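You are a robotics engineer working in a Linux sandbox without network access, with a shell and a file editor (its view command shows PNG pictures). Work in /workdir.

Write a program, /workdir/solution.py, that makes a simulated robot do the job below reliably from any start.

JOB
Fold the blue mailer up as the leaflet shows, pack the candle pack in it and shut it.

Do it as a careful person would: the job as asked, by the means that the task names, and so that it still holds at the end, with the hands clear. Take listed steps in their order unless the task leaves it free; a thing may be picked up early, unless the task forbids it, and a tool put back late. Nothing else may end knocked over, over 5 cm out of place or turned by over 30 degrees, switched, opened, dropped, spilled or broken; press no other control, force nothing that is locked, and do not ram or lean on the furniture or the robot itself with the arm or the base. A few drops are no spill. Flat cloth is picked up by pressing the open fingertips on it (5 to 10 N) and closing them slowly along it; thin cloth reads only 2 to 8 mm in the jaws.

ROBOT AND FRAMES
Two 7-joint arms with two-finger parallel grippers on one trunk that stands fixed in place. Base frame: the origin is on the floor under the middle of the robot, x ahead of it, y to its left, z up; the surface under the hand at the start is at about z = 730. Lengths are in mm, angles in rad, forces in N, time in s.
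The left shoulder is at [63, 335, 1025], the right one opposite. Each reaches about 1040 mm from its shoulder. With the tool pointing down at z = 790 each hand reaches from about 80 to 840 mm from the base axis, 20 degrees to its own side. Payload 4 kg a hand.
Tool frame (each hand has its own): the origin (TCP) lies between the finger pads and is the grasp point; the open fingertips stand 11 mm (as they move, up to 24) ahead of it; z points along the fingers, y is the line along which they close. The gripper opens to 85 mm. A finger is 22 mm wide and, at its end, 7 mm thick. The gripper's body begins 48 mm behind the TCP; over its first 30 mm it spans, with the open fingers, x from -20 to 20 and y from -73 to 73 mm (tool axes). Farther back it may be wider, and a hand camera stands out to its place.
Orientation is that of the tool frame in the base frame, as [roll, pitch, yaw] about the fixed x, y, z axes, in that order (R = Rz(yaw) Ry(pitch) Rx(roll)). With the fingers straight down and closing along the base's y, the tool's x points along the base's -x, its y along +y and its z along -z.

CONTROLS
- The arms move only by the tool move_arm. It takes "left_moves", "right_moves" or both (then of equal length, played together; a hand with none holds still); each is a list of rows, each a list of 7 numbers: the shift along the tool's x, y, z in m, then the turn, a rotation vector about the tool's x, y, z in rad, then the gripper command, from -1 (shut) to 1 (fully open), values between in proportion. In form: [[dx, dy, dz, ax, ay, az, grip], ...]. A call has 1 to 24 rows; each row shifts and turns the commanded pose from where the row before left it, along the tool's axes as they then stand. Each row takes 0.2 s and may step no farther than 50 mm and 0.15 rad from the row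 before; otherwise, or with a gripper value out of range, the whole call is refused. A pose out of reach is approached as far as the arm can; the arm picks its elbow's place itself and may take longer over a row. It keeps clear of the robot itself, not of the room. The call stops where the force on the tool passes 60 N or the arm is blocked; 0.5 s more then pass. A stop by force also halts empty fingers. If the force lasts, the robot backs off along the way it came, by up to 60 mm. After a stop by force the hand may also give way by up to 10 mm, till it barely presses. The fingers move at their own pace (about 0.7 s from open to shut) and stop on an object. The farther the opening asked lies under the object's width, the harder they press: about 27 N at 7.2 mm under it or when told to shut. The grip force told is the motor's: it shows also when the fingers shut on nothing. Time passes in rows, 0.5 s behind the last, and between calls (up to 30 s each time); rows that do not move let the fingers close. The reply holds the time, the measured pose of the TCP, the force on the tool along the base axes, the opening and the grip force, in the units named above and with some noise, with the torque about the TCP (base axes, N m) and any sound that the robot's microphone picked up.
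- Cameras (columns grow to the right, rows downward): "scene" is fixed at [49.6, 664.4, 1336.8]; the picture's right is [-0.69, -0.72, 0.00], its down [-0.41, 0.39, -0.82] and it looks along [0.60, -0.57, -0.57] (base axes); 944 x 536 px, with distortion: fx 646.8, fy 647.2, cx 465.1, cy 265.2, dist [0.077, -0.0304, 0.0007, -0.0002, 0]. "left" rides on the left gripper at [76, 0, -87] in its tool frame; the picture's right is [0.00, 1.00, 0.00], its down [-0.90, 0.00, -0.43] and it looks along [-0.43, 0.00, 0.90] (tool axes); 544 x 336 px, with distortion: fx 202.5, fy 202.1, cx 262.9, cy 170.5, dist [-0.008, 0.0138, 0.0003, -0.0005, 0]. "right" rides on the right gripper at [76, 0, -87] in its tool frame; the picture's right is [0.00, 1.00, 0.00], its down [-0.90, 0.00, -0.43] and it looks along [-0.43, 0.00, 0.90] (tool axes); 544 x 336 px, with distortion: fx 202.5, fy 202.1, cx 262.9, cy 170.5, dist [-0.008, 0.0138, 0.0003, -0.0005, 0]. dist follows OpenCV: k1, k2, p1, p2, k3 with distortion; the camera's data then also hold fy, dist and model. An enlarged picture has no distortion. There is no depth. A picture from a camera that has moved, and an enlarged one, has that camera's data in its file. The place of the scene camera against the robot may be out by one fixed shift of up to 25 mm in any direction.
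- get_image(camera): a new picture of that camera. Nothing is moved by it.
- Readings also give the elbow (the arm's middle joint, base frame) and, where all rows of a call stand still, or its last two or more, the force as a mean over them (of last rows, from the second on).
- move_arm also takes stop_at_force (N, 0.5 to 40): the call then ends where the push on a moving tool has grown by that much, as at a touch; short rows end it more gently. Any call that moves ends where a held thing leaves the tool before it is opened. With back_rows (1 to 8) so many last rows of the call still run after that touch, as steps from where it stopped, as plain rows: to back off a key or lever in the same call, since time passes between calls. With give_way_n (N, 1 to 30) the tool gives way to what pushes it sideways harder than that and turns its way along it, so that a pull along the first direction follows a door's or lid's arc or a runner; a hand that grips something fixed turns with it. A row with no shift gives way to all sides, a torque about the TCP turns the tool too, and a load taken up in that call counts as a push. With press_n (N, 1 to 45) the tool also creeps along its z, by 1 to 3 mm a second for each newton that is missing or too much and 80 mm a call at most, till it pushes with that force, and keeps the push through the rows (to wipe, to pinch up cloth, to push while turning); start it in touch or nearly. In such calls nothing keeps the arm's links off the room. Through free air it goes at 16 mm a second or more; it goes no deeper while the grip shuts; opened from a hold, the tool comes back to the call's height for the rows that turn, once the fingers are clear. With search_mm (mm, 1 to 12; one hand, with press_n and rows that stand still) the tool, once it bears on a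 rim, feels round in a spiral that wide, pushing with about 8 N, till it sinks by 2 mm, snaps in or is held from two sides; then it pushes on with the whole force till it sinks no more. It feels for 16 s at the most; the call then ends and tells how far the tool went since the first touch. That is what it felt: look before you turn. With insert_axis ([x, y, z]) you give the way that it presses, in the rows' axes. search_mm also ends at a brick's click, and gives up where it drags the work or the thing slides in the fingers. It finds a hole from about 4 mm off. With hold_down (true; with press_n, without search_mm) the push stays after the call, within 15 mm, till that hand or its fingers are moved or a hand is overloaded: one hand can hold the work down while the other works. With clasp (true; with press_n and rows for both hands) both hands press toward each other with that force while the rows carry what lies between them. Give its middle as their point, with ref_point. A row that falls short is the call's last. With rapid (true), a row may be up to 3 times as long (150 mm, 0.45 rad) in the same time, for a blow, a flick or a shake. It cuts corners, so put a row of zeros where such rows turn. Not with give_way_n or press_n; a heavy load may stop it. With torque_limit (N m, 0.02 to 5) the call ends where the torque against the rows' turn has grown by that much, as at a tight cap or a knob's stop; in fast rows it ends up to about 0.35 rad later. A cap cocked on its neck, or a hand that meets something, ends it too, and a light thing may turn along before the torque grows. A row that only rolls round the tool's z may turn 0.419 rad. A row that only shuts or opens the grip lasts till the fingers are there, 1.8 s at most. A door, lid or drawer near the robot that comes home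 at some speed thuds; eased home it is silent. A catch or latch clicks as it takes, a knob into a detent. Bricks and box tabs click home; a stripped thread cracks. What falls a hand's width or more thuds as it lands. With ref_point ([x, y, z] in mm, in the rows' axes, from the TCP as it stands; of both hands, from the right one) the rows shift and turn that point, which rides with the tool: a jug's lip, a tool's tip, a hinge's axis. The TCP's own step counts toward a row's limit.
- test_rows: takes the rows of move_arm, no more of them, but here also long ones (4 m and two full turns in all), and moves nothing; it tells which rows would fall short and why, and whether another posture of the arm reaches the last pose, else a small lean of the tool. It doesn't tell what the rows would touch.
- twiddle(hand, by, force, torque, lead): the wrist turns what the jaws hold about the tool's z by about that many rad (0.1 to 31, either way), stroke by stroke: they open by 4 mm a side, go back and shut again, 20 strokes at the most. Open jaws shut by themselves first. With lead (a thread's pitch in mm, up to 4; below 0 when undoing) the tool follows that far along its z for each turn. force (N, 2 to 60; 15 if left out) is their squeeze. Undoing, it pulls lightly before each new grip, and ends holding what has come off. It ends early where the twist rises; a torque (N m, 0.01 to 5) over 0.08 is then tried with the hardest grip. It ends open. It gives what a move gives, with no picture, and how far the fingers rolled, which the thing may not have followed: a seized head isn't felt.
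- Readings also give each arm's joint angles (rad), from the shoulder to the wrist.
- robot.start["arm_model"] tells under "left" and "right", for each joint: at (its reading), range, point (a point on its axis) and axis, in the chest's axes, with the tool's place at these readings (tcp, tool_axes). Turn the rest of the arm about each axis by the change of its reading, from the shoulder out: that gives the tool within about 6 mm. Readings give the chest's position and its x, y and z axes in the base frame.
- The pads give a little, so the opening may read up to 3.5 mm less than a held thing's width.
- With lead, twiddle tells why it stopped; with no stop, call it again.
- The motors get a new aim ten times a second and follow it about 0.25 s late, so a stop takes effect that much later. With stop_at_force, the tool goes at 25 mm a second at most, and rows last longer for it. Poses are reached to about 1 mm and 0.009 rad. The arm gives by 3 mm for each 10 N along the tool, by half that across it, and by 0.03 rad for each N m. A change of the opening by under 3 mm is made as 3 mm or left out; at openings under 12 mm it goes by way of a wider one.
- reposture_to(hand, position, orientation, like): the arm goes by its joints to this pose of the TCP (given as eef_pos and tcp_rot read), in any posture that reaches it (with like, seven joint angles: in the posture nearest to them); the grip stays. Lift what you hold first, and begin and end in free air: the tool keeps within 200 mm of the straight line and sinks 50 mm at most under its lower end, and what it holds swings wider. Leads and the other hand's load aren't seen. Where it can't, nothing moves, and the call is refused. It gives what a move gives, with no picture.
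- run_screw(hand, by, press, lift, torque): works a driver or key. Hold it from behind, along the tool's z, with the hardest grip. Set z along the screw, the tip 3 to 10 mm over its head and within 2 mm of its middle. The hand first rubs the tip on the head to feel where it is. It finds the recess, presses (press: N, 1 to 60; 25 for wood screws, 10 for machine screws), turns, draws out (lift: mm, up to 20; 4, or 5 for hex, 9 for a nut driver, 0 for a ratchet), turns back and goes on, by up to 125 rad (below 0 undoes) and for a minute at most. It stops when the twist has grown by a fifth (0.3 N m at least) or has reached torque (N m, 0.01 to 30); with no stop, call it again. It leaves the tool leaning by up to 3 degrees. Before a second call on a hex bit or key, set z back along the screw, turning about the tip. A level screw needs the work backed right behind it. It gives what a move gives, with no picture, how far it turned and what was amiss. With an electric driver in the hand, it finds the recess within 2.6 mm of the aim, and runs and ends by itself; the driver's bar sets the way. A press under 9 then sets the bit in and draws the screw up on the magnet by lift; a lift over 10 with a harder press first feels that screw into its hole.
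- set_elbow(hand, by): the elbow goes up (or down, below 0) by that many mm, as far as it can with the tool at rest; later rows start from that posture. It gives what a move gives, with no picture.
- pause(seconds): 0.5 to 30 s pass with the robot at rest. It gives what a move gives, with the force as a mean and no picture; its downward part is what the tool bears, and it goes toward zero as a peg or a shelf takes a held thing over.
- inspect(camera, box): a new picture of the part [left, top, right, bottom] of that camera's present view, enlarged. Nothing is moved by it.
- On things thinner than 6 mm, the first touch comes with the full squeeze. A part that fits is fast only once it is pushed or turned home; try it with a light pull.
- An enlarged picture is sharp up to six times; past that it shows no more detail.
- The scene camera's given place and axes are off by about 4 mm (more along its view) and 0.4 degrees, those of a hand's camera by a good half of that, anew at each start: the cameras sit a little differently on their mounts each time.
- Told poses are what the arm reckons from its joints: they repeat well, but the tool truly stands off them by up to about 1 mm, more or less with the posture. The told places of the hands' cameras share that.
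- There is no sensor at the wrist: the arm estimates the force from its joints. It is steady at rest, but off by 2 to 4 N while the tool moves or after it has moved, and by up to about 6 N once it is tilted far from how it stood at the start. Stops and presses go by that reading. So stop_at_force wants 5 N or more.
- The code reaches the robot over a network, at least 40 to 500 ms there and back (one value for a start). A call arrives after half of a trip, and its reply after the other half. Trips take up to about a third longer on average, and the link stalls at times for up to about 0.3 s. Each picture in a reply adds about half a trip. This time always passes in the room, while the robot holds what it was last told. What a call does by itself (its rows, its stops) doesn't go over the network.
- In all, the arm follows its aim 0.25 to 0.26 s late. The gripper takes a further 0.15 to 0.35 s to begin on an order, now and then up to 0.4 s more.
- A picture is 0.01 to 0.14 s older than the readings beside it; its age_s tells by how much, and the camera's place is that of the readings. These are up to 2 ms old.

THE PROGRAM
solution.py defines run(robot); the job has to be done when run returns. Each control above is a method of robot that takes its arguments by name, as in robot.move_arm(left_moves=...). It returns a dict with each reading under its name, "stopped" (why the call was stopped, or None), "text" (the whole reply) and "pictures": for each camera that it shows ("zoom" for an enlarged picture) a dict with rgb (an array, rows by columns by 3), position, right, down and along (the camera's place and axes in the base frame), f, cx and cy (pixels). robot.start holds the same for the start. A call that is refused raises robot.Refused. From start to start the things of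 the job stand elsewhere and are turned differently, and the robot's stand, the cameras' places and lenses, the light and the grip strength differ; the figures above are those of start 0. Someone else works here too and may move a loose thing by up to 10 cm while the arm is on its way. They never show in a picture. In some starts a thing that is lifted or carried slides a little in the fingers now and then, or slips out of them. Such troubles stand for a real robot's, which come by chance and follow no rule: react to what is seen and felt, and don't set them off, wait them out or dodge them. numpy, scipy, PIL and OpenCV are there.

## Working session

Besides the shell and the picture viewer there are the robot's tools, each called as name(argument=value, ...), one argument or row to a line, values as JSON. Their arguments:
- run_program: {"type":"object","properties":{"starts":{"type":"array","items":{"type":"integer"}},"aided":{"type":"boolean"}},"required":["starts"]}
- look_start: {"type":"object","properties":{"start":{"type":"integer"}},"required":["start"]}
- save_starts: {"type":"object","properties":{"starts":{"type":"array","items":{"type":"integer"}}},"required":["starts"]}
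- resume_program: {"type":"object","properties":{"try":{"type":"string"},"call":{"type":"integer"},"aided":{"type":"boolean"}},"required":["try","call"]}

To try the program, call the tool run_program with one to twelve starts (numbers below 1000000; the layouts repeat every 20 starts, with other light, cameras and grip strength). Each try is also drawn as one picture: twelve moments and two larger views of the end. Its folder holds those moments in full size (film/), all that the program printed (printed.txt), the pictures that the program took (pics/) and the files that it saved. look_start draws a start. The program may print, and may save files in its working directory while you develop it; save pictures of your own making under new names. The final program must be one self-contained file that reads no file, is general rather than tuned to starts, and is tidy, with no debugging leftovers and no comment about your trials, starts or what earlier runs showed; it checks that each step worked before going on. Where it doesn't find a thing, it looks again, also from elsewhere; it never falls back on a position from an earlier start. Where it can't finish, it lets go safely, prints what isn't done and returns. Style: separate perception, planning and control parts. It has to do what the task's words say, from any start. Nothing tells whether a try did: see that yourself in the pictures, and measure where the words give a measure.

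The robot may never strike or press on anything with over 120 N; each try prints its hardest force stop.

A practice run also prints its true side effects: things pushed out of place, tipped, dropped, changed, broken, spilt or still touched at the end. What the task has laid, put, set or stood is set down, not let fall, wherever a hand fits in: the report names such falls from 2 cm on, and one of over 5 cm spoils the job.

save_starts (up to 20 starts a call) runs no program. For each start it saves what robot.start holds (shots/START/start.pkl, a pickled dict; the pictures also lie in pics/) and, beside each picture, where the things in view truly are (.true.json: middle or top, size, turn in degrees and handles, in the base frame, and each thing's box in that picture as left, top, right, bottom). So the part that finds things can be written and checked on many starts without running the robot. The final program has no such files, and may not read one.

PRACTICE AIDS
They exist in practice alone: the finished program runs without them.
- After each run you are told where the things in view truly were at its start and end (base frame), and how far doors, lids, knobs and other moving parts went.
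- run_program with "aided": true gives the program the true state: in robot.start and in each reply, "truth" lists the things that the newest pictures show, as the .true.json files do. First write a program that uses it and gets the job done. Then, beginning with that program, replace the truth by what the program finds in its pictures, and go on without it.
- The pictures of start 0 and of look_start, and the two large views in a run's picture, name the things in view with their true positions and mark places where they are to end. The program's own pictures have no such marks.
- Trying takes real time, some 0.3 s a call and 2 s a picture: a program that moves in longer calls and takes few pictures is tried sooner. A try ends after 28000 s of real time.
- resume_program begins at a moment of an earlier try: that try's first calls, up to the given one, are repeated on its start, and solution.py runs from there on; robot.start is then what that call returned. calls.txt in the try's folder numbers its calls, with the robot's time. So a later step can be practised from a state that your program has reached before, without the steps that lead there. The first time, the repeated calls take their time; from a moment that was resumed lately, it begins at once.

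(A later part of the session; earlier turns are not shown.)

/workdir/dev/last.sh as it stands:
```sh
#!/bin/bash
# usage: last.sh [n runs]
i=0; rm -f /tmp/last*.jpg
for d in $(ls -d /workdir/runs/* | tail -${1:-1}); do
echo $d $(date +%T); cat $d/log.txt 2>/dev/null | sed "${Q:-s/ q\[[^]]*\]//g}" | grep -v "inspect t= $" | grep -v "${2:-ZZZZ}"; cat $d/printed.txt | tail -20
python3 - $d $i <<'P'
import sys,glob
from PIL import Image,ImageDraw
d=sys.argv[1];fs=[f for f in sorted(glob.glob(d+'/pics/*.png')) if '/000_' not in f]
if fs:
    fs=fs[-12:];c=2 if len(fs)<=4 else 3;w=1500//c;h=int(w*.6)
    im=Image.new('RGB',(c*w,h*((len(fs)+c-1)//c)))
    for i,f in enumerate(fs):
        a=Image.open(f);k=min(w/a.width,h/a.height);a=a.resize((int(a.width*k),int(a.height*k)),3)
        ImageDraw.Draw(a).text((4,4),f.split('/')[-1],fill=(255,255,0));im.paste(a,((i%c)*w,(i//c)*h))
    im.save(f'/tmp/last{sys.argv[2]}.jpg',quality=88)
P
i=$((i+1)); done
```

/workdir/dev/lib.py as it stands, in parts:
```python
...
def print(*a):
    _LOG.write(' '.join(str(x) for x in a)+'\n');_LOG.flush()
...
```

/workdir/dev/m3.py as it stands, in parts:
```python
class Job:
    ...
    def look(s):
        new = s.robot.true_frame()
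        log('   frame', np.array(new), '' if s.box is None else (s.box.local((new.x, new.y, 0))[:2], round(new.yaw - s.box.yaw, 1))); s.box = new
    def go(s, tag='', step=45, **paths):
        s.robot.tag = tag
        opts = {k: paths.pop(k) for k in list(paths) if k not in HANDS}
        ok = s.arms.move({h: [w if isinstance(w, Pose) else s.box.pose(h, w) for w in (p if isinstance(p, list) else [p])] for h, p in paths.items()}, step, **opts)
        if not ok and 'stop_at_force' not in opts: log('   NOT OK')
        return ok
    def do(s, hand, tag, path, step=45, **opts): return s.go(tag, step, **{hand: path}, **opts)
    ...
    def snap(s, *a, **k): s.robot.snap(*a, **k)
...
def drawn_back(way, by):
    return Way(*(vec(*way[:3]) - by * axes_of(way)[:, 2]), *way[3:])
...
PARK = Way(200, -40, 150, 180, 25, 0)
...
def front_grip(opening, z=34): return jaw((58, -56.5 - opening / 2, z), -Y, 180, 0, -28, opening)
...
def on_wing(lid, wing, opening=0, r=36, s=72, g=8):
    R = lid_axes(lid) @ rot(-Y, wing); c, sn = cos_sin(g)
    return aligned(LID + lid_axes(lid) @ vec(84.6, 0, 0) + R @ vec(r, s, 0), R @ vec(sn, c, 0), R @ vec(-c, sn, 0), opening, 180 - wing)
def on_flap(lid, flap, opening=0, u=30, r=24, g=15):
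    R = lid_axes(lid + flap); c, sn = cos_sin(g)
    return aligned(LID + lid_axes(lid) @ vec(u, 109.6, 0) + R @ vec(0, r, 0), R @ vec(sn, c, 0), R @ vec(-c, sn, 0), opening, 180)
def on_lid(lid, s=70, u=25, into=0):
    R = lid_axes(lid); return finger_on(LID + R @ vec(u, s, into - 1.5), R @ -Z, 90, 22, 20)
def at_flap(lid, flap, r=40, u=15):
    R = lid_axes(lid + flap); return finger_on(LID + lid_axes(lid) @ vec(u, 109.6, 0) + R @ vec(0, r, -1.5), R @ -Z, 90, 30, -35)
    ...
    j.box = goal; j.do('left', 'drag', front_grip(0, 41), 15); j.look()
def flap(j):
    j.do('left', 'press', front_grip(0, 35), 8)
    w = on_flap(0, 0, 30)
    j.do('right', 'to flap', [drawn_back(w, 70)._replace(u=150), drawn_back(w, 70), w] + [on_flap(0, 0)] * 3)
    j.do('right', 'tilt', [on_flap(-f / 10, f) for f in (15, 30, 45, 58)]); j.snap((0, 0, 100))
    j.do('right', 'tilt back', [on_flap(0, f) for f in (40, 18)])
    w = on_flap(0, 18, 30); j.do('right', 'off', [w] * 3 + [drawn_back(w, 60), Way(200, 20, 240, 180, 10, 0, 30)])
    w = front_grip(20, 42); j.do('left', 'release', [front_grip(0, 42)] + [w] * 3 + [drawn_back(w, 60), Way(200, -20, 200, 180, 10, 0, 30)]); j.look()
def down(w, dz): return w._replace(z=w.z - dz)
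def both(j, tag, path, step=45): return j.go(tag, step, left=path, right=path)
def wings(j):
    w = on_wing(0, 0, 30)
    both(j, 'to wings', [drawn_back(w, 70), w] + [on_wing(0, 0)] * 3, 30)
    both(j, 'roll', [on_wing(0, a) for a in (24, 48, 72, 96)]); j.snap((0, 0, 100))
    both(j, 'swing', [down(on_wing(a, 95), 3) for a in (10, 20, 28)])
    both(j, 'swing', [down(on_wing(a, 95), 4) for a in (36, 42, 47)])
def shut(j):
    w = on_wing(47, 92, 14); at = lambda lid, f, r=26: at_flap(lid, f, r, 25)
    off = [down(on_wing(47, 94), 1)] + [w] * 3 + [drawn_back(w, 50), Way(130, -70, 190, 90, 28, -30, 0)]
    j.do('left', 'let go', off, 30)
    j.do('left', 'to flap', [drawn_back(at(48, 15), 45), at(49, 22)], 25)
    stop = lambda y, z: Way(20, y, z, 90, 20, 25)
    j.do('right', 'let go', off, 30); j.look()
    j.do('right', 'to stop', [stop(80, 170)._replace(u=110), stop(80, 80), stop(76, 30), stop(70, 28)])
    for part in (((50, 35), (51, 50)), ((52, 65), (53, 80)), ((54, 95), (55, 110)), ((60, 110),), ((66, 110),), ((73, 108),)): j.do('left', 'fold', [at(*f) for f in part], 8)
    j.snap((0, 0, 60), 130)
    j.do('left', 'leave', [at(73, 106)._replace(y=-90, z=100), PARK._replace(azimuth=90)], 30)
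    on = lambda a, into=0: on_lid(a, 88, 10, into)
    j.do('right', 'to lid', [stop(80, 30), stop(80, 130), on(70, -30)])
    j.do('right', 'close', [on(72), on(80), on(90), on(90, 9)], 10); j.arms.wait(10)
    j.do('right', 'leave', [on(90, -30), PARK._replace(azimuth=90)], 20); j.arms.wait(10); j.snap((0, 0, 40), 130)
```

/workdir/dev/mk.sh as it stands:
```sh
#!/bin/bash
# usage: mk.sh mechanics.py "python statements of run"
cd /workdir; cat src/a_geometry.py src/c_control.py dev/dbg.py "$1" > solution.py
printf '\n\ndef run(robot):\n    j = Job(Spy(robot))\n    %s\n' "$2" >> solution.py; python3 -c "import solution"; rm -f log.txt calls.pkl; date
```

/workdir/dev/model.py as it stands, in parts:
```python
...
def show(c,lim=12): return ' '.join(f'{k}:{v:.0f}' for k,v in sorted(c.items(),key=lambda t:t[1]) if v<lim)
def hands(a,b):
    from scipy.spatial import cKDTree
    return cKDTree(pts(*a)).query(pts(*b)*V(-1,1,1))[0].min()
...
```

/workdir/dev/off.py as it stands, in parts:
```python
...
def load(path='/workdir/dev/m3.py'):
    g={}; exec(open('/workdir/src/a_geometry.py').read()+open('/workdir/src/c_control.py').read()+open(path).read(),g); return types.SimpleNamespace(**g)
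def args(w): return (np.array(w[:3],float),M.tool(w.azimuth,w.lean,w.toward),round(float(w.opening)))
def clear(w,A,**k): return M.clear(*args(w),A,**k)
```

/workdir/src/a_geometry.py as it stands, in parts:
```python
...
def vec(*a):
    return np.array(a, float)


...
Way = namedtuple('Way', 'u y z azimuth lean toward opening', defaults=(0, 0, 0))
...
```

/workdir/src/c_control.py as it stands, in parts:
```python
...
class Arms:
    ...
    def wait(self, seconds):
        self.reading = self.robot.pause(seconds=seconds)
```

```bash
cd /workdir && sed -n '/^def shut/,$p' runs/036_start4/solution.py; tail -32 runs/036_start4/log.txt | sed 's/ q\[[^]]*\]//g'; cat dev/model.py dev/off.py dev/reach.py
```

```text
def shut(j):
    w = on_wing(45, 93, 16)
    j.do('right', 'let go', [on_wing(45, 95)] + [w] * 3 + [drawn_back(w, 55), Way(130, -20, 190, 90, 25, -20, 0)], 30)
    j.do('right', 'to lid', [drawn_back(on_lid(45), 60), on_lid(45, into=-3), on_lid(47)], 25)
    j.go('on', 10, left=down(on_wing(49, 94), 3), right=on_lid(52))
    w = on_wing(49, 93, 16); j.do('left', 'let go', [on_wing(49, 94)] + [w] * 3 + [drawn_back(w, 55), Way(110, -90, 190, 90, 30, -35, 0)], 30); j.snap((0, 0, 100))
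    j.do('left', 'to flap', [drawn_back(at_flap(50, 10), 40), at_flap(52, 15)], 25)
    for part in (((53, 30, 40), (54, 50, 40)), ((56, 70, 40), (58, 90, 42)), ((61, 106, 42),), ((66, 107, 34), (72, 106, 24))):
        j.go('guide', 10, left=[at_flap(*s) for s in part], right=[on_lid(s[0]) for s in part]); j.snap((0, 0, 60), 130)
    j.do('left', 'leave', [at_flap(72, 106, 24)._replace(y=-90, z=100), PARK._replace(azimuth=90)], 30)
    j.do('right', 'close', [on_lid(80), on_lid(90), on_lid(90, into=14)], 8); j.arms.wait(10)
    j.do('right', 'leave', [on_lid(90, into=-30), PARK._replace(azimuth=90)], 20); j.arms.wait(5); j.snap((0, 0, 40), 130)


def run(robot):
    j = Job(Spy(robot))
    j.arms.aim['right'] = j.box.pose('right', front_grip(0, 25)); side_roll(j, 'left'); j.roll(left=180); j.do('right', 'ease', front_grip(0, 31), 8); j.look(); hand_over(j,'left'); side(j,'right',False); pack(j); drag(j, Frame(545,10,-90)); flap(j); wings(j); shut(j)
[63] tilt t=319.9 R(30,46,181) F(-0,0,3) w3.3 -> bw=88 lid=-2 tf=55
[64] inspect t= 
[65] tilt back t=322.9 R(30,50,190) F(-1,0,1) w2.7 -> bw=90 lid=0 tf=18
[66] off t=325.9 R(201,19,241) F(-1,0,0) w30.0 -> bm=(1,0,2|0,0) fw=90 tf=19
[67] release t=329.7 L(200,-21,199) F(0,-2,1) w30.3 -> bm=(1,0,1|0,0)
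   frame [543.    9.2 -90. ] (array([ 0.4, -0.2]), np.float64(0.1))
[68] to wings t=334.2 L(120,56,128) F(-0,-1,2) w2.7 R(122,56,129) F(-1,2,-1) w2.7 -> bm=(0,-1,2|0,0) cp=(2,-5,21|0,0)
[69] roll t=337.4 L(81,21,128) F(-2,-2,-1) w3.3 R(82,20,129) F(-1,2,-0) w3.3 -> bm=(0,-1,2|-1,0) cp=(2,-6,21|-1,0) llw=96 rlw=95
[70] inspect t= 
[71] swing t=340.0 L(82,-8,102) F(-3,2,4) w3.3 R(82,-7,104) F(-1,4,4) w3.3 -> bm=(0,2,1|0,0) cp=(2,-3,21|0,0) lid=27 llw=94
[72] swing t=342.4 L(82,-19,81) F(-4,2,2) w3.3 R(82,-19,82) F(-1,3,4) w3.3 -> cp=(2,-4,21|0,0) lid=44
[73] inspect t= 
[74] let go t=347.9 R(132,-21,191) F(1,-0,-1) -> bm=(-1,2,1|1,0) bw=91 cp=(1,-4,21|1,0) rlw=87
[75] to lid t=350.4 R(27,13,112) F(0,2,2) -> bm=(-2,2,1|1,0)
[76] on t=352.5 L(83,-21,75) F(1,1,2) w2.7 R(26,8,109) F(0,2,2) -> bm=(-1,1,1|0,0) cp=(1,-5,21|0,0) lid=48 rlw=88
[77] let go t=359.9 L(111,-91,190) F(1,-0,-1) -> bm=(0,-1,1|0,0) cp=(1,-6,21|0,0) llw=88
[78] inspect t= 
[79] to flap t=362.2 L(16,-62,150) F(0,-2,-0) -> tf=22
[80] guide t=363.9 L(16,-73,117) F(1,-1,2) R(26,6,106) F(2,0,-0) -> lid=53 tf=46
[81] inspect t= 
[82] guide t=365.8 L(17,-68,86) F(0,-1,2) R(26,2,101) F(1,1,1) -> bm=(2,14,1|-4,0) cp=(4,8,21|-3,0) lid=68 tf=38
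[83] inspect t= 
[84] guide t=367.2 L(16,-61,73) F(0,-2,3) R(27,-1,98) F(1,1,0) -> bm=(5,21,1|-6,0) cp=(7,14,21|-5,0) lid=75 tf=35
[85] inspect t= 
[86] guide t=368.6 L(16,-61,68) F(0,-1,3) R(27,-8,85) F(1,1,0) -> cp=(6,14,21|-5,0) lid=78 tf=34
[87] inspect t= 
[88] leave t=372.2 L(201,-40,150) F(0,1,-1) -> lid=72 tf=26
[89] close t=374.2 R(26,-13,60) F(6,-4,21) -> lid=88 llw=89 rlw=89 tf=17
[90] pause t=384.9 L(200,-40,150) F(2,-0,-1) R(26,-12,60) F(5,-3,20) -> bm=(4,22,1|-6,0) cp=(6,15,21|-5,0) fw=91
[91] leave t=388.2 R(202,-42,151) F(-0,0,-1) -> llw=88 rlw=88
[92] pause t=393.9 L(200,-40,150) F(1,-0,-2) R(201,-42,150) F(1,0,-2) 
[93] inspect t= 
import numpy as np, cv2
from scipy.spatial.transform import Rotation as Ro
np.set_printoptions(precision=1,suppress=True,linewidth=160)
def rot(ax,deg): return Ro.from_rotvec(np.radians(deg)*np.array(ax,float)/np.linalg.norm(ax)).as_matrix()
def V(*a): return np.array(a,float)
X,Y,Z=np.eye(3)
D0=np.diag([-1.,1,-1])
def cs(a): return np.cos(np.radians(a)),np.sin(np.radians(a))
def ahead(w): return 11+np.sqrt(57.5**2-(w/2-5.7)**2)-44
def tool(az,lean=0,lean_az=0):
    c,s=cs(lean_az); return V(az,lean*c,lean*s)
def mat(o): return Ro.from_rotvec(np.radians(V(-o[2],o[1],0))).as_matrix()@rot(Z,o[0]-180)@D0
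def sym(p): return p+[(-x,y) for x,y in p[::-1]]
def symy(p): return p+[(x,-y) for x,y in p[::-1]]
P={'base':(None,(0,0),(1,0),sym([(95.6,-56.5),(95.6,56.5)])),
 'fw':('base',(0,-56.5),(0,-1),sym([(93,-111),(93,-56.5)])),
 'bw':('base',(0,56.5),(0,1),sym([(93,56.5),(93,111.6)])),
 'lid':('bw',(0,111.6),(0,1),sym([(88,111.6),(88,221.2)])),
 'tf':('lid',(0,221.2),(0,1),sym([(82.5,221.2),(82.5,255),(66,271)]))}
for n,k in (('l',-1),('r',1)):
    m=lambda p,j=1:[(k*x,j*y) for x,y in p]
    ear=[(92.4,59.5),(145.5,59.5),(145.5,95),(121,108),(92.4,110)]
    P[n+'fe']=('fw',(k*92.4,0),(k,0),m(ear,-1));P[n+'be']=('bw',(k*92.4,0),(k,0),m(ear))
    P[n+'ow']=('base',(k*95.6,0),(k,0),m(symy([(95.6,57),(151,57)])))
    P[n+'wt']=(n+'ow',(k*151,0),(k,0),m(symy([(151,53.5),(157.6,53.5)])))
    P[n+'iw']=(n+'wt',(k*157.6,0),(k,0),m(symy([(157.6,53),(211.5,51)])))
    P[n+'lw']=('lid',(k*84.6,0),(k,0),m([(84.6,116),(88,116),(108,126),(125,143),(135,163),(135,201),(88,217),(84.6,217)]))
def frames(A):
    F={'base':(np.eye(3),np.zeros(3))}
    for n,(par,h,d,o) in P.items():
        if par:
            R0,t0=F[par];R=rot(np.cross(V(*d,0),Z),A.get(n,0));h=V(*h,1.5);F[n]=(R0@R,R0@(h-R@h)+t0)
    return F
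def box(x,y,z,s=6):
    g=[np.linspace(a,b,max(2,int((b-a)/s)+1)) for a,b in (x,y,z)];p=np.stack(np.meshgrid(*g,indexing='ij'),-1)
    m=np.ones(p.shape[:3],bool);m[1:-1,1:-1,1:-1]=0;return p[m]
from functools import lru_cache
@lru_cache(None)
def gripper(w):
    """points in the tool frame, origin between the fingertips"""
    al=np.arctan2(37.76,43.04)-np.arcsin((w/2-4.7)/57.26);c,s=np.cos(al),np.sin(al);R=np.array([[c,-s],[s,c]])
    P1=V(12.7,61.4)+R@V(37.76,43.04);P2=V(30.6,54.9)+R@V(37.6,43.3);P3=V(30.6,54.9)+R@V(31.5,-3.76);tip=P1[1]+45
    out=[box((-11,11),(w/2,w/2+7),(tip-37,tip),3),box((-8,8),(w/2+7,w/2+11),(tip-37,tip-7),5)]
    for a,b,hx in ((V(12.7,61.4),P1,19.5),(P1,P2,13.5),(P2,P3,13.5),(P3,V(30.6,54.9),10)):
        for t in np.linspace(0,1,13):
            q=a+(b-a)*t;out.append(np.array([(x,q[0]+5.5*np.cos(u),q[1]+5.5*np.sin(u)) for x in np.linspace(-hx,hx,4) for u in np.arange(0,6.2,1.57)]))
    g=np.vstack(out);g=np.vstack([g,g*V(1,-1,1)])
    cyl=np.array([(r*np.cos(u),r*np.sin(u),z) for z,r in [(z,39) for z in range(-20,56,10)]+[(z,45) for z in range(-150,-20,20)] for u in np.arange(0,6.28,.3)])
    g=np.vstack([g,cyl,box((-25,25),(-40,40),(55,75),10),box((68,102),(-14,14),(14,52),9),box((-58,-35),(-15,15),(8,48),9),box((40,76),(-45,45),(-32,0),10)])
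    return g-V(0,0,tip)
def pdist(q,poly):
    a=np.array(poly,float);b=np.roll(a,-1,0);e=b-a;d=q[:,None,:2]-a
    t=np.clip((d*e).sum(-1)/(e*e).sum(-1),0,1);D=np.linalg.norm(d-t[...,None]*e,axis=-1).min(1)
    cr=e[:,0]*d[...,1]-e[:,1]*d[...,0];ins=(cr>=0).all(1)|(cr<=0).all(1)
    return np.where(ins,-D,D)
def pts(tip,o,w=0,skip=0):
    g=gripper(w);g=g[g[:,2]<=-skip+1e-6];return np.array(tip,float)+g@mat(o).T
def clear(tip,o,w,A,skip=0,ignore=()):
    """clearance per panel; negative = how deep the gripper reaches through the panel (from its nearest edge)"""
    g=pts(tip,o,w,skip);out={'table':g[:,2].min()}
    for n,(R,t) in frames(A).items():
        if n in ignore: continue
        q=(g-t)@R;h=np.abs(q[:,2]-1.5)-1.5;near=h<max(40,h.min()+1)
        d=pdist(q[near],P[n][3]);h=h[near];out[n]=np.where(d>0,np.hypot(d,np.maximum(h,0)),np.where(h<1.2,np.minimum(h,d),h)).min()
    return out
def show(c,lim=12): return ' '.join(f'{k}:{v:.0f}' for k,v in sorted(c.items(),key=lambda t:t[1]) if v<lim)
def hands(a,b):
    from scipy.spatial import cKDTree
    return cKDTree(pts(*a)).query(pts(*b)*V(-1,1,1))[0].min()
def contact(tip,o,w,A,n,side=-1):
    """least gap of the gripper over panel n (side -1 = outer face) and where (flat coords)"""
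    R,t=frames(A)[n];q=(pts(tip,o,w)-t)@R;ins=pdist(q,P[n][3])<0.5
    if not ins.any(): return 99,V(0,0)
    h=np.where(ins,side*(q[:,2]-1.5)-1.5,999);i=h.argmin();return h[i],q[i,:2]
"""offline access to the mechanics' ways"""
import sys,types,numpy as np
sys.path.insert(0,'/workdir/dev')
import model as M
def load(path='/workdir/dev/m3.py'):
    g={}; exec(open('/workdir/src/a_geometry.py').read()+open('/workdir/src/c_control.py').read()+open(path).read(),g); return types.SimpleNamespace(**g)
def args(w): return (np.array(w[:3],float),M.tool(w.azimuth,w.lean,w.toward),round(float(w.opening)))
def clear(w,A,**k): return M.clear(*args(w),A,**k)
import sys; sys.path.insert(0,'/workdir/dev')
exec(open('/workdir/src/a_geometry.py').read())
import kin
np.set_printoptions(precision=0,suppress=True,linewidth=160)
from scipy.optimize import least_squares
def solve(h,pose,q3=-25):
    R=tool_axes(pose.turn);p=pose.tip-R[:,2]*tip_ahead(pose.opening)
    az=pose.turn[0];q0=np.radians([0,35,q3,100,0,60,SIGN[h]*az-28])
    def f(q):
        a,b=kin.fk(h,q);return np.r_[a-p,200*Rotation.from_matrix(b@R.T).as_rotvec(),30*(q[2]-q0[2]),.3*(q-q0)]
    r=least_squares(f,q0);return np.degrees(r.x),np.linalg.norm(r.fun[:6])
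def check(ways,q3=-25,boxes=((440,200,-95),(480,110,-90),(480,-30,-92))):
    for name,w in ways.items():
        for h in HANDS:
            print(f'{name:10s}{h[0]}',*['['+','.join('%4.0f'%x for x in q[[1,3,4,5,6]])+']'+('!' if e>2 else ' ') for q,e in (solve(h,Frame(*b).pose(h,w),q3) for b in boxes)])
```

```bash
cd /workdir && sed 's/ q\[[^]]*\]//g' runs/038_start4/log.txt | tail -30; sed 's/ q\[[^]]*\]//g' runs/037_start4/log.txt | tail -30
```

```text
   frame [543.   9. -90.] 
[1] to wings t=334.2 L(120,58,129) F(0,-2,1) w2.7 R(121,57,128) F(-1,2,-1) w2.7 -> bm=(0,0,2|-1,0) bw=90 cp=(2,-5,21|-1,0) fw=90 rfe=90 rlw=-1
[2] roll t=337.3 L(81,22,129) F(-0,-1,0) w3.3 R(82,21,128) F(2,1,-0) w3.3 -> bm=(-1,0,2|-1,0) cp=(1,-5,21|-1,0) llw=96 rlw=94
[3] get_image t= -> bm=(-1,0,1|-1,0)
[4] inspect t= -> rbe=90
[5] swing t=340.5 L(81,-7,103) F(-1,1,5) w3.3 R(83,-7,102) F(1,4,3) w3.3 -> bm=(0,3,1|0,0) cp=(2,-2,21|-1,0) lid=27 llw=95
[6] swing t=343.6 L(81,-19,77) F(-3,2,4) w3.3 R(83,-20,77) F(0,2,4) w3.3 -> bm=(0,3,1|-1,0) cp=(2,-3,21|-1,0) lid=47
[7] let go t=351.3 L(131,-69,191) F(1,-1,-2) -> bm=(-1,2,2|-1,0) bw=91 cp=(1,-4,21|-1,0) lid=48 llw=88
[8] to flap t=353.4 L(25,-46,147) F(1,-3,-1) -> bm=(-1,2,2|0,0)
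[9] let go t=358.5 R(132,-71,190) F(0,0,-1) -> bm=(1,2,1|-1,0) cp=(3,-4,21|-1,0) lid=46 llw=87 rlw=87 tf=25
   frame [545.2   8.  -90.7] (array([1.2, 2.2]), np.float64(-0.7))
[10] to stop t=361.4 R(22,69,27) F(0,2,-0) -> tf=26
[11] fold t=363.0 L(25,-55,127) F(0,-1,4) -> lid=51 llw=88 rlw=88 tf=40
[12] fold t=364.3 L(26,-55,112) F(-2,-3,4) -> lid=58
[13] fold t=365.4 L(26,-51,98) F(1,-5,5) -> bm=(0,1,1|-1,0) cp=(2,-5,21|-1,0) lid=67 tf=36
[14] fold t=366.6 L(26,-54,88) F(-0,-1,2) -> lid=72 tf=32
[15] fold t=367.7 L(26,-56,77) F(1,-0,4) -> lid=79 tf=28
[16] fold t=368.9 L(26,-59,63) F(1,1,2) -> bm=(-1,1,1|-1,0) lid=86 llw=89 rlw=89 tf=26
[17] inspect t= -> lfe=90
[18] leave t=371.7 L(201,-39,150) F(-1,-0,-2) -> bm=(0,0,1|-1,0) lid=65 llw=88 rlw=88
[19] to lid t=374.1 R(12,-14,120) F(0,0,-0) 
[20] close t=376.6 R(12,-31,60) F(3,-2,17) -> lid=87 llw=89 rlw=89 tf=21
[21] pause t=387.3 L(201,-40,150) F(-1,1,-2) R(12,-31,60) F(2,-2,16) -> bm=(-1,1,1|-1,0) fw=91 tf=20
[22] leave t=390.6 R(202,-41,150) F(0,1,-0) -> llw=88 rlw=88
[23] pause t=401.3 L(201,-39,150) F(2,-1,-1) R(202,-41,150) F(0,1,-0) 
[24] inspect t= 
[4] inspect t= 
[5] swing t=340.4 L(82,-7,103) F(-2,1,4) w3.3 R(82,-8,102) F(-1,5,2) w3.3 -> bm=(0,3,1|-1,0) cp=(2,-3,21|0,0) lid=27 llw=95 rfe=90
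[6] swing t=344.6 L(81,-20,72) F(-3,2,6) w3.3 R(83,-22,72) F(0,2,3) w3.3 -> cp=(2,-3,21|-1,0)
[7] pause t=349.3 L(81,-20,72) F(-3,2,5) w3.3 R(83,-22,72) F(0,3,3) w3.3 
[8] let go t=357.4 L(131,-70,180) F(1,-1,-1) R(132,-70,179) F(1,1,-1) -> bm=(-2,3,1|0,0) cp=(0,-3,21|0,0) lid=25 llw=55 rlw=71
[9] inspect t= 
   frame [546.  11. -90.] (array([-1.8,  3. ]), np.float64(0.0))
[10] to stop t=360.9 L(36,-18,239) F(1,-0,-0) R(22,69,27) F(1,1,-0) -> bw=91 fw=90
[11] to flap t=362.3 L(15,-7,193) F(1,-1,-1) 
[12] fold t=363.8 L(16,-29,174) F(1,3,1) -> bm=(0,0,2|0,1) cp=(2,-6,22|0,1) lid=26 llw=54 riw=90 row=89 rwt=90 tf=42
[13] fold t=365.4 L(16,-31,148) F(2,-1,6) -> bm=(0,0,1|0,0) cp=(2,-6,21|0,0) lid=28 lwt=94 riw=85 rlw=72 row=90 rwt=94 tf=72
[14] fold t=366.6 L(15,-27,135) F(1,-3,7) -> lid=29 riw=84 rlw=70 rwt=95 tf=102
[15] fold t=367.8 L(14,-20,123) F(1,-3,5) -> bm=(0,2,1|-1,0) cp=(2,-4,21|-1,0) lid=28 rlw=66 tf=126
[16] pause t=371.5 L(14,-20,122) F(1,-4,4) R(22,70,28) F(1,2,0) -> rlw=61
[17] inspect t= 
[18] relax t=373.3 L(16,-30,169) F(1,-1,-3) -> bm=(-1,1,1|-1,0) cp=(1,-6,21|-1,0) lid=25 liw=85 rlw=54 tf=72
   frame [546.5  11.9 -91.3] (array([-0.9,  0.5]), np.float64(-1.3))
[19] to lid t=375.9 R(22,29,86) F(1,2,-0) -> bm=(-1,-22,1|-3,0) cp=(1,-28,21|-3,0) lid=28
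[20] guide t=378.4 L(15,-55,84) F(-0,-3,2) -> bm=(-1,-22,1|-4,0) cp=(1,-29,21|-3,0) lid=25 lwt=95 tf=88
[21] guide t=379.7 L(15,-58,71) F(1,-2,2) R(22,28,86) F(2,4,5) -> lid=29 llw=53 rlw=53 tf=96
[22] guide t=380.7 L(16,-59,68) F(0,-4,0) R(22,25,84) F(2,4,7) -> bm=(-1,-26,1|-5,0) cp=(1,-32,21|-4,0) lid=28 llw=54 rlw=54 tf=99
[23] guide t=381.6 L(16,-60,67) F(-0,-2,0) R(22,26,81) F(3,6,11) -> lid=29 llw=53 rlw=53
[24] inspect t= 
[25] leave t=384.4 L(200,-39,150) F(-0,-1,-1) -> bm=(-1,-37,1|-6,0) cp=(0,-43,21|-5,0) lid=26 tf=72
[26] close t=386.0 R(22,17,52) F(1,2,1) -> bm=(-3,-49,1|-8,0) cp=(-2,-55,21|-8,0) lid=27 lwt=94
[27] again t=388.3 R(28,-36,53) F(2,2,2) -> bm=(-10,-95,1|-19,0) cp=(-10,-101,21|-19,0)
[28] pause t=399.0 L(200,-39,150) F(-0,-1,-0) R(27,-35,53) F(1,1,0) -> bm=(-11,-96,1|-19,0)
[29] leave t=402.1 R(202,-41,151) F(0,1,0) 
[30] pause t=412.9 L(200,-39,150) F(1,0,-0) R(202,-40,150) F(1,1,-1) 
[31] inspect t= 
```

```bash
cd /workdir && python3 - <<'P'
s=open('dev/m3.py').read()
a=s.index('def flap(j):'); 
s=s[:a]+'''def flap(j):
    j.do('left', 'press', front_grip(0, 35), 8)
    f = lambda lid, a, w=0: on_flap(lid, a, w, 45, 24, 25); w = f(0, 10, 40)
    j.do('right', 'to flap', [drawn_back(w, 70)._replace(u=170), drawn_back(w, 70), w] + [f(0, 10)] * 3)
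    j.do('right', 'tilt', [f(-a / 9, a) for a in (15, 30, 45, 60, 78)]); j.snap((0, 0, 100))
    j.do('right', 'tilt back', [f(0, a) for a in (55, 35, 20)])
    w = f(0, 24, 30); j.do('right', 'off', [w] * 3 + [drawn_back(w, 60), Way(200, 20, 240, 180, 10, 0, 30)])
    w = front_grip(20, 42); j.do('left', 'release', [front_grip(0, 42)] + [w] * 3 + [drawn_back(w, 60), Way(200, -20, 200, 180, 10, 0, 30)]); j.look()
def down(w, dz): return w._replace(z=w.z - dz)
def both(j, tag, path, step=45): return j.go(tag, step, left=path, right=path)
def wing(lid, a, w=0): return on_wing(lid, a, w, 38, 72, 10)
def wings(j):
    w = wing(0, 0, 30)
    both(j, 'to wings', [drawn_back(w, 70), w] + [wing(0, 0)] * 3, 30)
    both(j, 'roll', [wing(0, a) for a in (24, 48, 72, 96)]); j.snap((0, 0, 100))
    both(j, 'swing', [down(wing(a, 95), 3) for a in (10, 20, 28)])
    both(j, 'swing', [down(wing(a, 95), 4) for a in (36, 42, 47)])
def shut(j):
    w = wing(47, 92, 14); on = lambda a, s, into=0: on_lid(a, s, 25, into)
    off = [down(wing(47, 94), 1)] + [w] * 3 + [drawn_back(w, 50)]
    j.do('right', 'let go', off + [Way(130, -20, 190, 90, 25, -20, 0)], 30)
    j.do('right', 'to lid', [drawn_back(on(47, 38), 90), drawn_back(on(47, 38), 20), on(50, 38, 1.5)], 25)
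    j.do('left', 'let go', off + [Way(110, -90, 190, 90, 30, -35, 0)], 30); j.snap((0, 0, 100))
    j.do('left', 'to flap', [drawn_back(at_flap(50, 20, 42), 40), at_flap(52, 28, 42)], 25)
    for part in (((52, 45, 42),), ((53, 60, 43),), ((54, 75, 44),), ((55, 90, 44),), ((57, 106, 44),)):
        j.go('guide', 10, left=[at_flap(*s) for s in part], right=[on(s[0], 38, 1.5) for s in part])
    j.snap((0, 0, 60), 130)
    for lid, s, a, r in ((62, 45, 107, 40), (67, 52, 106, 34), (73, 60, 103, 25)):
        j.go('enter', 10, left=at_flap(lid, a, r), right=on(lid, s, 1.5))
    j.snap((0, 0, 60), 130)
    j.do('left', 'leave', [at_flap(73, 103, 25)._replace(y=-90, z=100), PARK._replace(azimuth=90)], 30)
    j.do('right', 'close', [on(80, 75), on(90, 88), on(90, 88, 10)], 8); j.arms.wait(10)
    j.do('right', 'leave', [on(90, 88, -30), PARK._replace(azimuth=90)], 20); j.arms.wait(10); j.snap((0, 0, 40), 130)
'''
open('dev/m3.py','w').write(s)
P
cat > /tmp/t.py <<'P'
import sys; sys.path.insert(0,'/workdir/dev')
import off, model as M
g=off.load()
B=dict(fw=90,bw=90,lfe=90,rfe=90,lbe=90,rbe=90,low=90,row=90,lwt=90,rwt=90,liw=90,riw=90)
for lid,s,a,r in ((52,38,28,42),(53,38,60,43),(55,38,90,44),(57,38,106,44),(62,45,107,40),(67,52,106,34),(73,60,103,25)):
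    A=dict(B,lid=lid,tf=a,llw=90,rlw=90);L=g.at_flap(lid,a,r);R=g.on_lid(lid,s,25,0)
    print(lid,a,g.vec(*L[:3]),M.show(off.clear(L,A)),'|',g.vec(*R[:3]),M.show(off.clear(R,A)),'| hands %.0f'%M.hands(off.args(L),off.args(R)))
print('R on lid vs L on wing %.0f'%M.hands(off.args(g.wing(47,94)),off.args(g.on_lid(50,38,25))))
for tf in (25,30,35,40):
    print(tf,M.show(off.clear(g.wing(0,95),dict(B,tf=tf,rlw=95),ignore=('rlw',))),'|',M.show(off.clear(g.wing(47,92,14),dict(B,lid=47,tf=tf,rlw=92),ignore=('rlw',))))
P
python3 /tmp/t.py; dev/mk.sh dev/m3.py "j.box = Frame(543.0, 9.2, -90); drag(j, j.box); flap(j); wings(j); shut(j)"
```

```text
52 28 [ 15.  -68.6 140.6] tf:0 | [25.  33.3 87.3] lid:-45 | hands 88
53 60 [ 15.  -71.8 111. ] tf:-18 | [25.  32.7 86.8] lid:-45 | hands 84
55 90 [ 15.  -66.1  89.4] tf:-14 | [25.  31.5 85.7] lid:-46 | hands 70
57 106 [ 15.  -58.7  77.7] tf:-13 | [25.  30.3 84.5] lid:-46 | hands 62
62 107 [ 15.  -58.9  71.1] tf:-18 lid:10 fw:12 | [25.  21.4 84.6] lid:-53 | hands 58
67 106 [ 15.  -59.8  67.2] tf:-23 fw:8 lid:9 | [25.  12.4 83.3] lid:-49 | hands 55
73 103 [ 15.  -61.5  64.6] tf:-24 fw:6 lid:8 | [25.   1.9 79.8] lid:-43 | hands 53
R on lid vs L on wing 101
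25 tf:8 | tf:9 rwt:10 row:11 riw:12
30 tf:4 | tf:5 rwt:10 row:11 riw:12
35 tf:-1 | tf:2 rwt:10 row:11 riw:12
40 tf:-7 | tf:-6 rwt:10 row:11 riw:12
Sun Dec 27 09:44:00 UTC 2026
```

resume_program(
  try="runs/036_start4",
  call=138,
  aided=true,
)

```text
start 4: the program ran to its end; ended at 428 s after 36 calls; force stops 0; side effects: none; picture: runs/039_start4/film.png
truly, at the start (base frame, mm): blue mailer middle [478.0, 100.0, 731.0], turned -66.0 degrees; candle pack middle [644.0, -190.0, 748.0], turned -6.0 degrees; blue mailer inside top [482.0, 102.0, 733.0], turned -66.0 degrees; cooker leg middle [510.0, -315.0, 798.0], turned -90.0 degrees; cooker leg middle [555.0, -315.0, 798.0], turned -90.0 degrees; cooker leg middle [600.0, -315.0, 798.0], turned -90.0 degrees; cooker leg middle [645.0, -315.0, 798.0], turned -90.0 degrees; blue mailer right inner wall middle [554.0, -68.0, 731.0], turned to 0.0 degrees (shut 90.0, open 0.0); blue mailer right wall top middle [541.0, -41.0, 731.0], turned to 0.0 degrees (shut 90.0, open 0.0); blue mailer right front ear middle [451.0, -41.0, 731.0], turned to -0.0 degrees (shut 90.0, open 0.0); blue mailer right outer wall middle [529.0, -13.0, 731.0], turned to -0.0 degrees (shut 90.0, open 0.0); blue mailer left back ear middle [506.0, 241.0, 731.0], turned to 0.0 degrees (shut 90.0, open 0.0); wick knob middle [427.0, -355.0, 739.0], turned 90.0 degrees; blue mailer left outer wall middle [428.0, 213.0, 731.0], turned to -0.0 degrees (shut 90.0, open 0.0); blue mailer back wall middle [555.0, 134.0, 731.0], turned to -0.0 degrees (shut 90.0, open 0.0); blue mailer left wall top middle [416.0, 241.0, 731.0], turned to 0.0 degrees (shut 90.0, open 0.0)
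truly, at the end (base frame, mm): blue mailer middle [566.0, 4.0, 731.0], turned -98.0 degrees; candle pack middle [562.0, 3.0, 751.0], turned -97.0 degrees; blue mailer inside top [570.0, 3.0, 733.0], turned -98.0 degrees; cooker leg middle [510.0, -315.0, 798.0], turned -90.0 degrees; cooker leg middle [555.0, -315.0, 798.0], turned -90.0 degrees; blue mailer right wall top middle [554.0, -88.0, 787.0], turned to 87.5 degrees (shut 90.0, open 0.0); blue mailer right lid wing middle [550.0, -80.0, 786.0], turned to 88.2 degrees (shut 90.0, open 0.0); cooker leg middle [600.0, -315.0, 798.0], turned -90.0 degrees; blue mailer right outer wall middle [553.0, -91.0, 759.0], turned to 89.5 degrees (shut 90.0, open 0.0); blue mailer right front ear middle [523.0, -84.0, 757.0], turned to 89.5 degrees (shut 90.0, open 0.0); blue mailer left wall top middle [578.0, 96.0, 786.0], turned to 91.5 degrees (shut 90.0, open 0.0); blue mailer right inner wall middle [554.0, -84.0, 760.0], turned to 91.8 degrees (shut 90.0, open 0.0); blue mailer left lid wing middle [573.0, 89.0, 786.0], turned to 88.2 degrees (shut 90.0, open 0.0); blue mailer left outer wall middle [579.0, 99.0, 759.0], turned to 89.5 degrees (shut 90.0, open 0.0); blue mailer left inner wall middle [578.0, 92.0, 759.0], turned to 87.7 degrees (shut 90.0, open 0.0); blue mailer tuck flap middle [495.0, 13.0, 819.0], turned to 28.8 degrees (shut 90.0, open 0.0)
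truly, parts that move: blue mailer right inner wall turns from 90 (shut) to 0 (open) degrees: 0 at the start, 0 to 91.8 on the way, 91.8 at the end; blue mailer right wall top turns from 90 (shut) to 0 (open) degrees: 0 at the start, 0 to 87.5 on the way, 87.5 at the end; blue mailer right front ear turns from 90 (shut) to 0 (open) degrees: -0 at the start, -0 to 89.5 on the way, 89.5 at the end; blue mailer right outer wall turns from 90 (shut) to 0 (open) degrees: -0 at the start, -0 to 89.5 on the way, 89.5 at the end; blue mailer left back ear turns from 90 (shut) to 0 (open) degrees: 0 at the start, 0 to 0 on the way, 0 at the end; blue mailer left outer wall turns from 90 (shut) to 0 (open) degrees: -0 at the start, -0 to 89.5 on the way, 89.5 at the end; blue mailer back wall turns from 90 (shut) to 0 (open) degrees: -0 at the start, -0 to 91.4 on the way, 91.4 at the end; blue mailer left wall top turns from 90 (shut) to 0 (open) degrees: 0 at the start, 0 to 91.7 on the way, 91.5 at the end
```

```bash
cd /workdir && dev/last.sh
```

```text
/workdir/runs/039_start4 09:49:22
   frame [543.   9. -90.] 
   frame [543.   9. -90.] (array([ 0.2, -0. ]), np.float64(0.0))
[1] take t=333.5 L(58,-56,47) F(2,-1,0) w3.3 -> bw=90 fw=90 rfe=90
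[2] drag t=334.4 L(58,-56,47) F(2,-1,2) w3.3 
   frame [542.8   9.  -90. ] (array([ 0.2, -0.2]), np.float64(0.0))
[3] press t=335.3 L(58,-56,47) F(3,-5,15) w3.3 
[4] to flap t=338.9 R(45,53,190) F(-1,1,1) w3.3 -> fw=91 tf=10
[5] tilt t=342.7 R(45,50,175) F(0,-1,4) w3.3 -> bm=(0,1,1|0,0) bw=88 lid=-5 tf=76
[6] get_image t= -> fw=90
[8] tilt back t=347.0 R(46,49,189) F(1,-0,0) w3.3 -> bw=90 lid=0 tf=21
[9] off t=349.7 R(200,20,240) F(-0,0,0) w30.0 -> tf=29
[10] release t=353.4 L(200,-20,200) F(0,-3,-0) w30.9 -> bm=(-1,0,1|0,0) cp=(1,-5,21|0,0)
   frame [542.7  10.  -89.7] (array([-1. , -0.1]), np.float64(0.3))
[11] to wings t=357.9 L(123,58,128) F(1,-1,-0) w2.7 R(123,57,128) F(1,1,0) w2.7 -> cp=(2,-4,21|-0,0)
[12] roll t=361.4 L(80,20,129) F(3,0,0) w3.3 R(82,20,129) F(2,1,-1) w3.3 -> cp=(2,-5,21|-0,0) llw=96 rlw=95
[13] inspect t= -> rbe=90
[14] swing t=364.2 L(81,-9,100) F(-3,-1,5) w3.3 R(82,-10,101) F(1,4,5) w3.3 -> bm=(0,3,1|-0,0) cp=(2,-2,21|-0,0) lid=28 llw=95 rlw=94
[15] swing t=368.6 L(81,-19,79) F(-2,0,-1) w3.3 R(82,-20,79) F(0,5,-2) w3.3 stops so far: 1 stopped in row 3 (left hand): the arm was blocked (arm near the robot's body); the commanded pose is now the measured one -> bm=(0,4,2|-0,0) cp=(3,-1,21|-0,0) lid=45 tf=22
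   NOT OK
[16] let go t=374.9 R(130,-20,190) F(1,0,-0) stops so far: 1 -> bm=(0,6,3|-0,1) bw=91 cp=(2,1,22|-0,1) rlw=87 tf=29
[17] to lid t=377.5 R(26,35,90) F(4,2,7) stops so far: 1 -> bm=(-1,5,2|-0,0) cp=(1,1,21|1,0) lid=46
[18] let go t=386.8 L(110,-90,191) F(0,1,-1) stops so far: 1 -> bm=(0,1,1|-0,0) cp=(1,-1,21|-0,0) llw=87 rlw=88
[20] to flap t=389.1 L(15,-68,141) F(-0,-0,0) stops so far: 1 -> tf=35
[21] guide t=390.2 L(15,-72,126) F(1,0,2) R(25,32,87) F(0,1,3) stops so far: 1 -> lid=49 llw=88 tf=46
[22] guide t=391.3 L(15,-72,112) F(1,-2,3) R(25,32,85) F(-0,1,2) stops so far: 1 -> lid=51 tf=56
[23] guide t=392.4 L(16,-70,102) F(4,-3,2) R(24,31,84) F(3,1,1) stops so far: 1 -> bm=(1,4,1|-1,0) cp=(1,2,21|-1,0) lid=55 tf=61
[24] guide t=393.6 L(15,-65,91) F(1,-3,2) R(25,30,85) F(1,1,-0) stops so far: 1 -> bm=(3,13,1|-4,0) cp=(4,10,21|-4,0) lid=61 tf=58
[25] guide t=394.7 L(15,-58,79) F(1,-2,3) R(25,29,83) F(1,1,0) stops so far: 1 -> bm=(6,22,1|-6,0) cp=(7,19,21|-6,0) lid=66 tf=57
[26] inspect t= -> lfe=90
[27] enter t=395.9 L(16,-58,73) F(-0,-1,3) R(25,21,83) F(0,0,-1) stops so far: 1 -> bm=(6,24,1|-7,0) cp=(7,21,21|-7,0) lid=70 tf=55
[28] enter t=396.8 L(15,-59,69) F(3,-0,2) R(25,11,82) F(1,1,-0) stops so far: 1 -> lid=72 tf=54
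[29] enter t=398.0 L(15,-61,65) F(1,1,2) R(25,1,78) F(1,2,1) stops so far: 1 -> lid=75 tf=46
[31] leave t=401.1 L(201,-40,151) F(-1,-0,-0) stops so far: 1 -> tf=38
[32] close t=403.4 R(25,-30,61) F(4,-1,17) stops so far: 1 -> bm=(6,23,1|-8,0) cp=(7,19,21|-7,0) lid=87 llw=89 rlw=89 tf=26
[33] pause t=414.1 L(201,-41,151) F(-1,-1,-0) R(25,-30,61) F(4,-1,16) stops so far: 1 -> fw=91 tf=24
[34] leave t=417.3 R(200,-41,149) F(-0,0,-1) stops so far: 1 -> llw=88 rlw=88
[35] pause t=428.0 L(201,-40,151) F(-0,1,1) R(200,-41,149) F(0,0,-0) stops so far: 1 
[36] inspect t= -> tf=29
```

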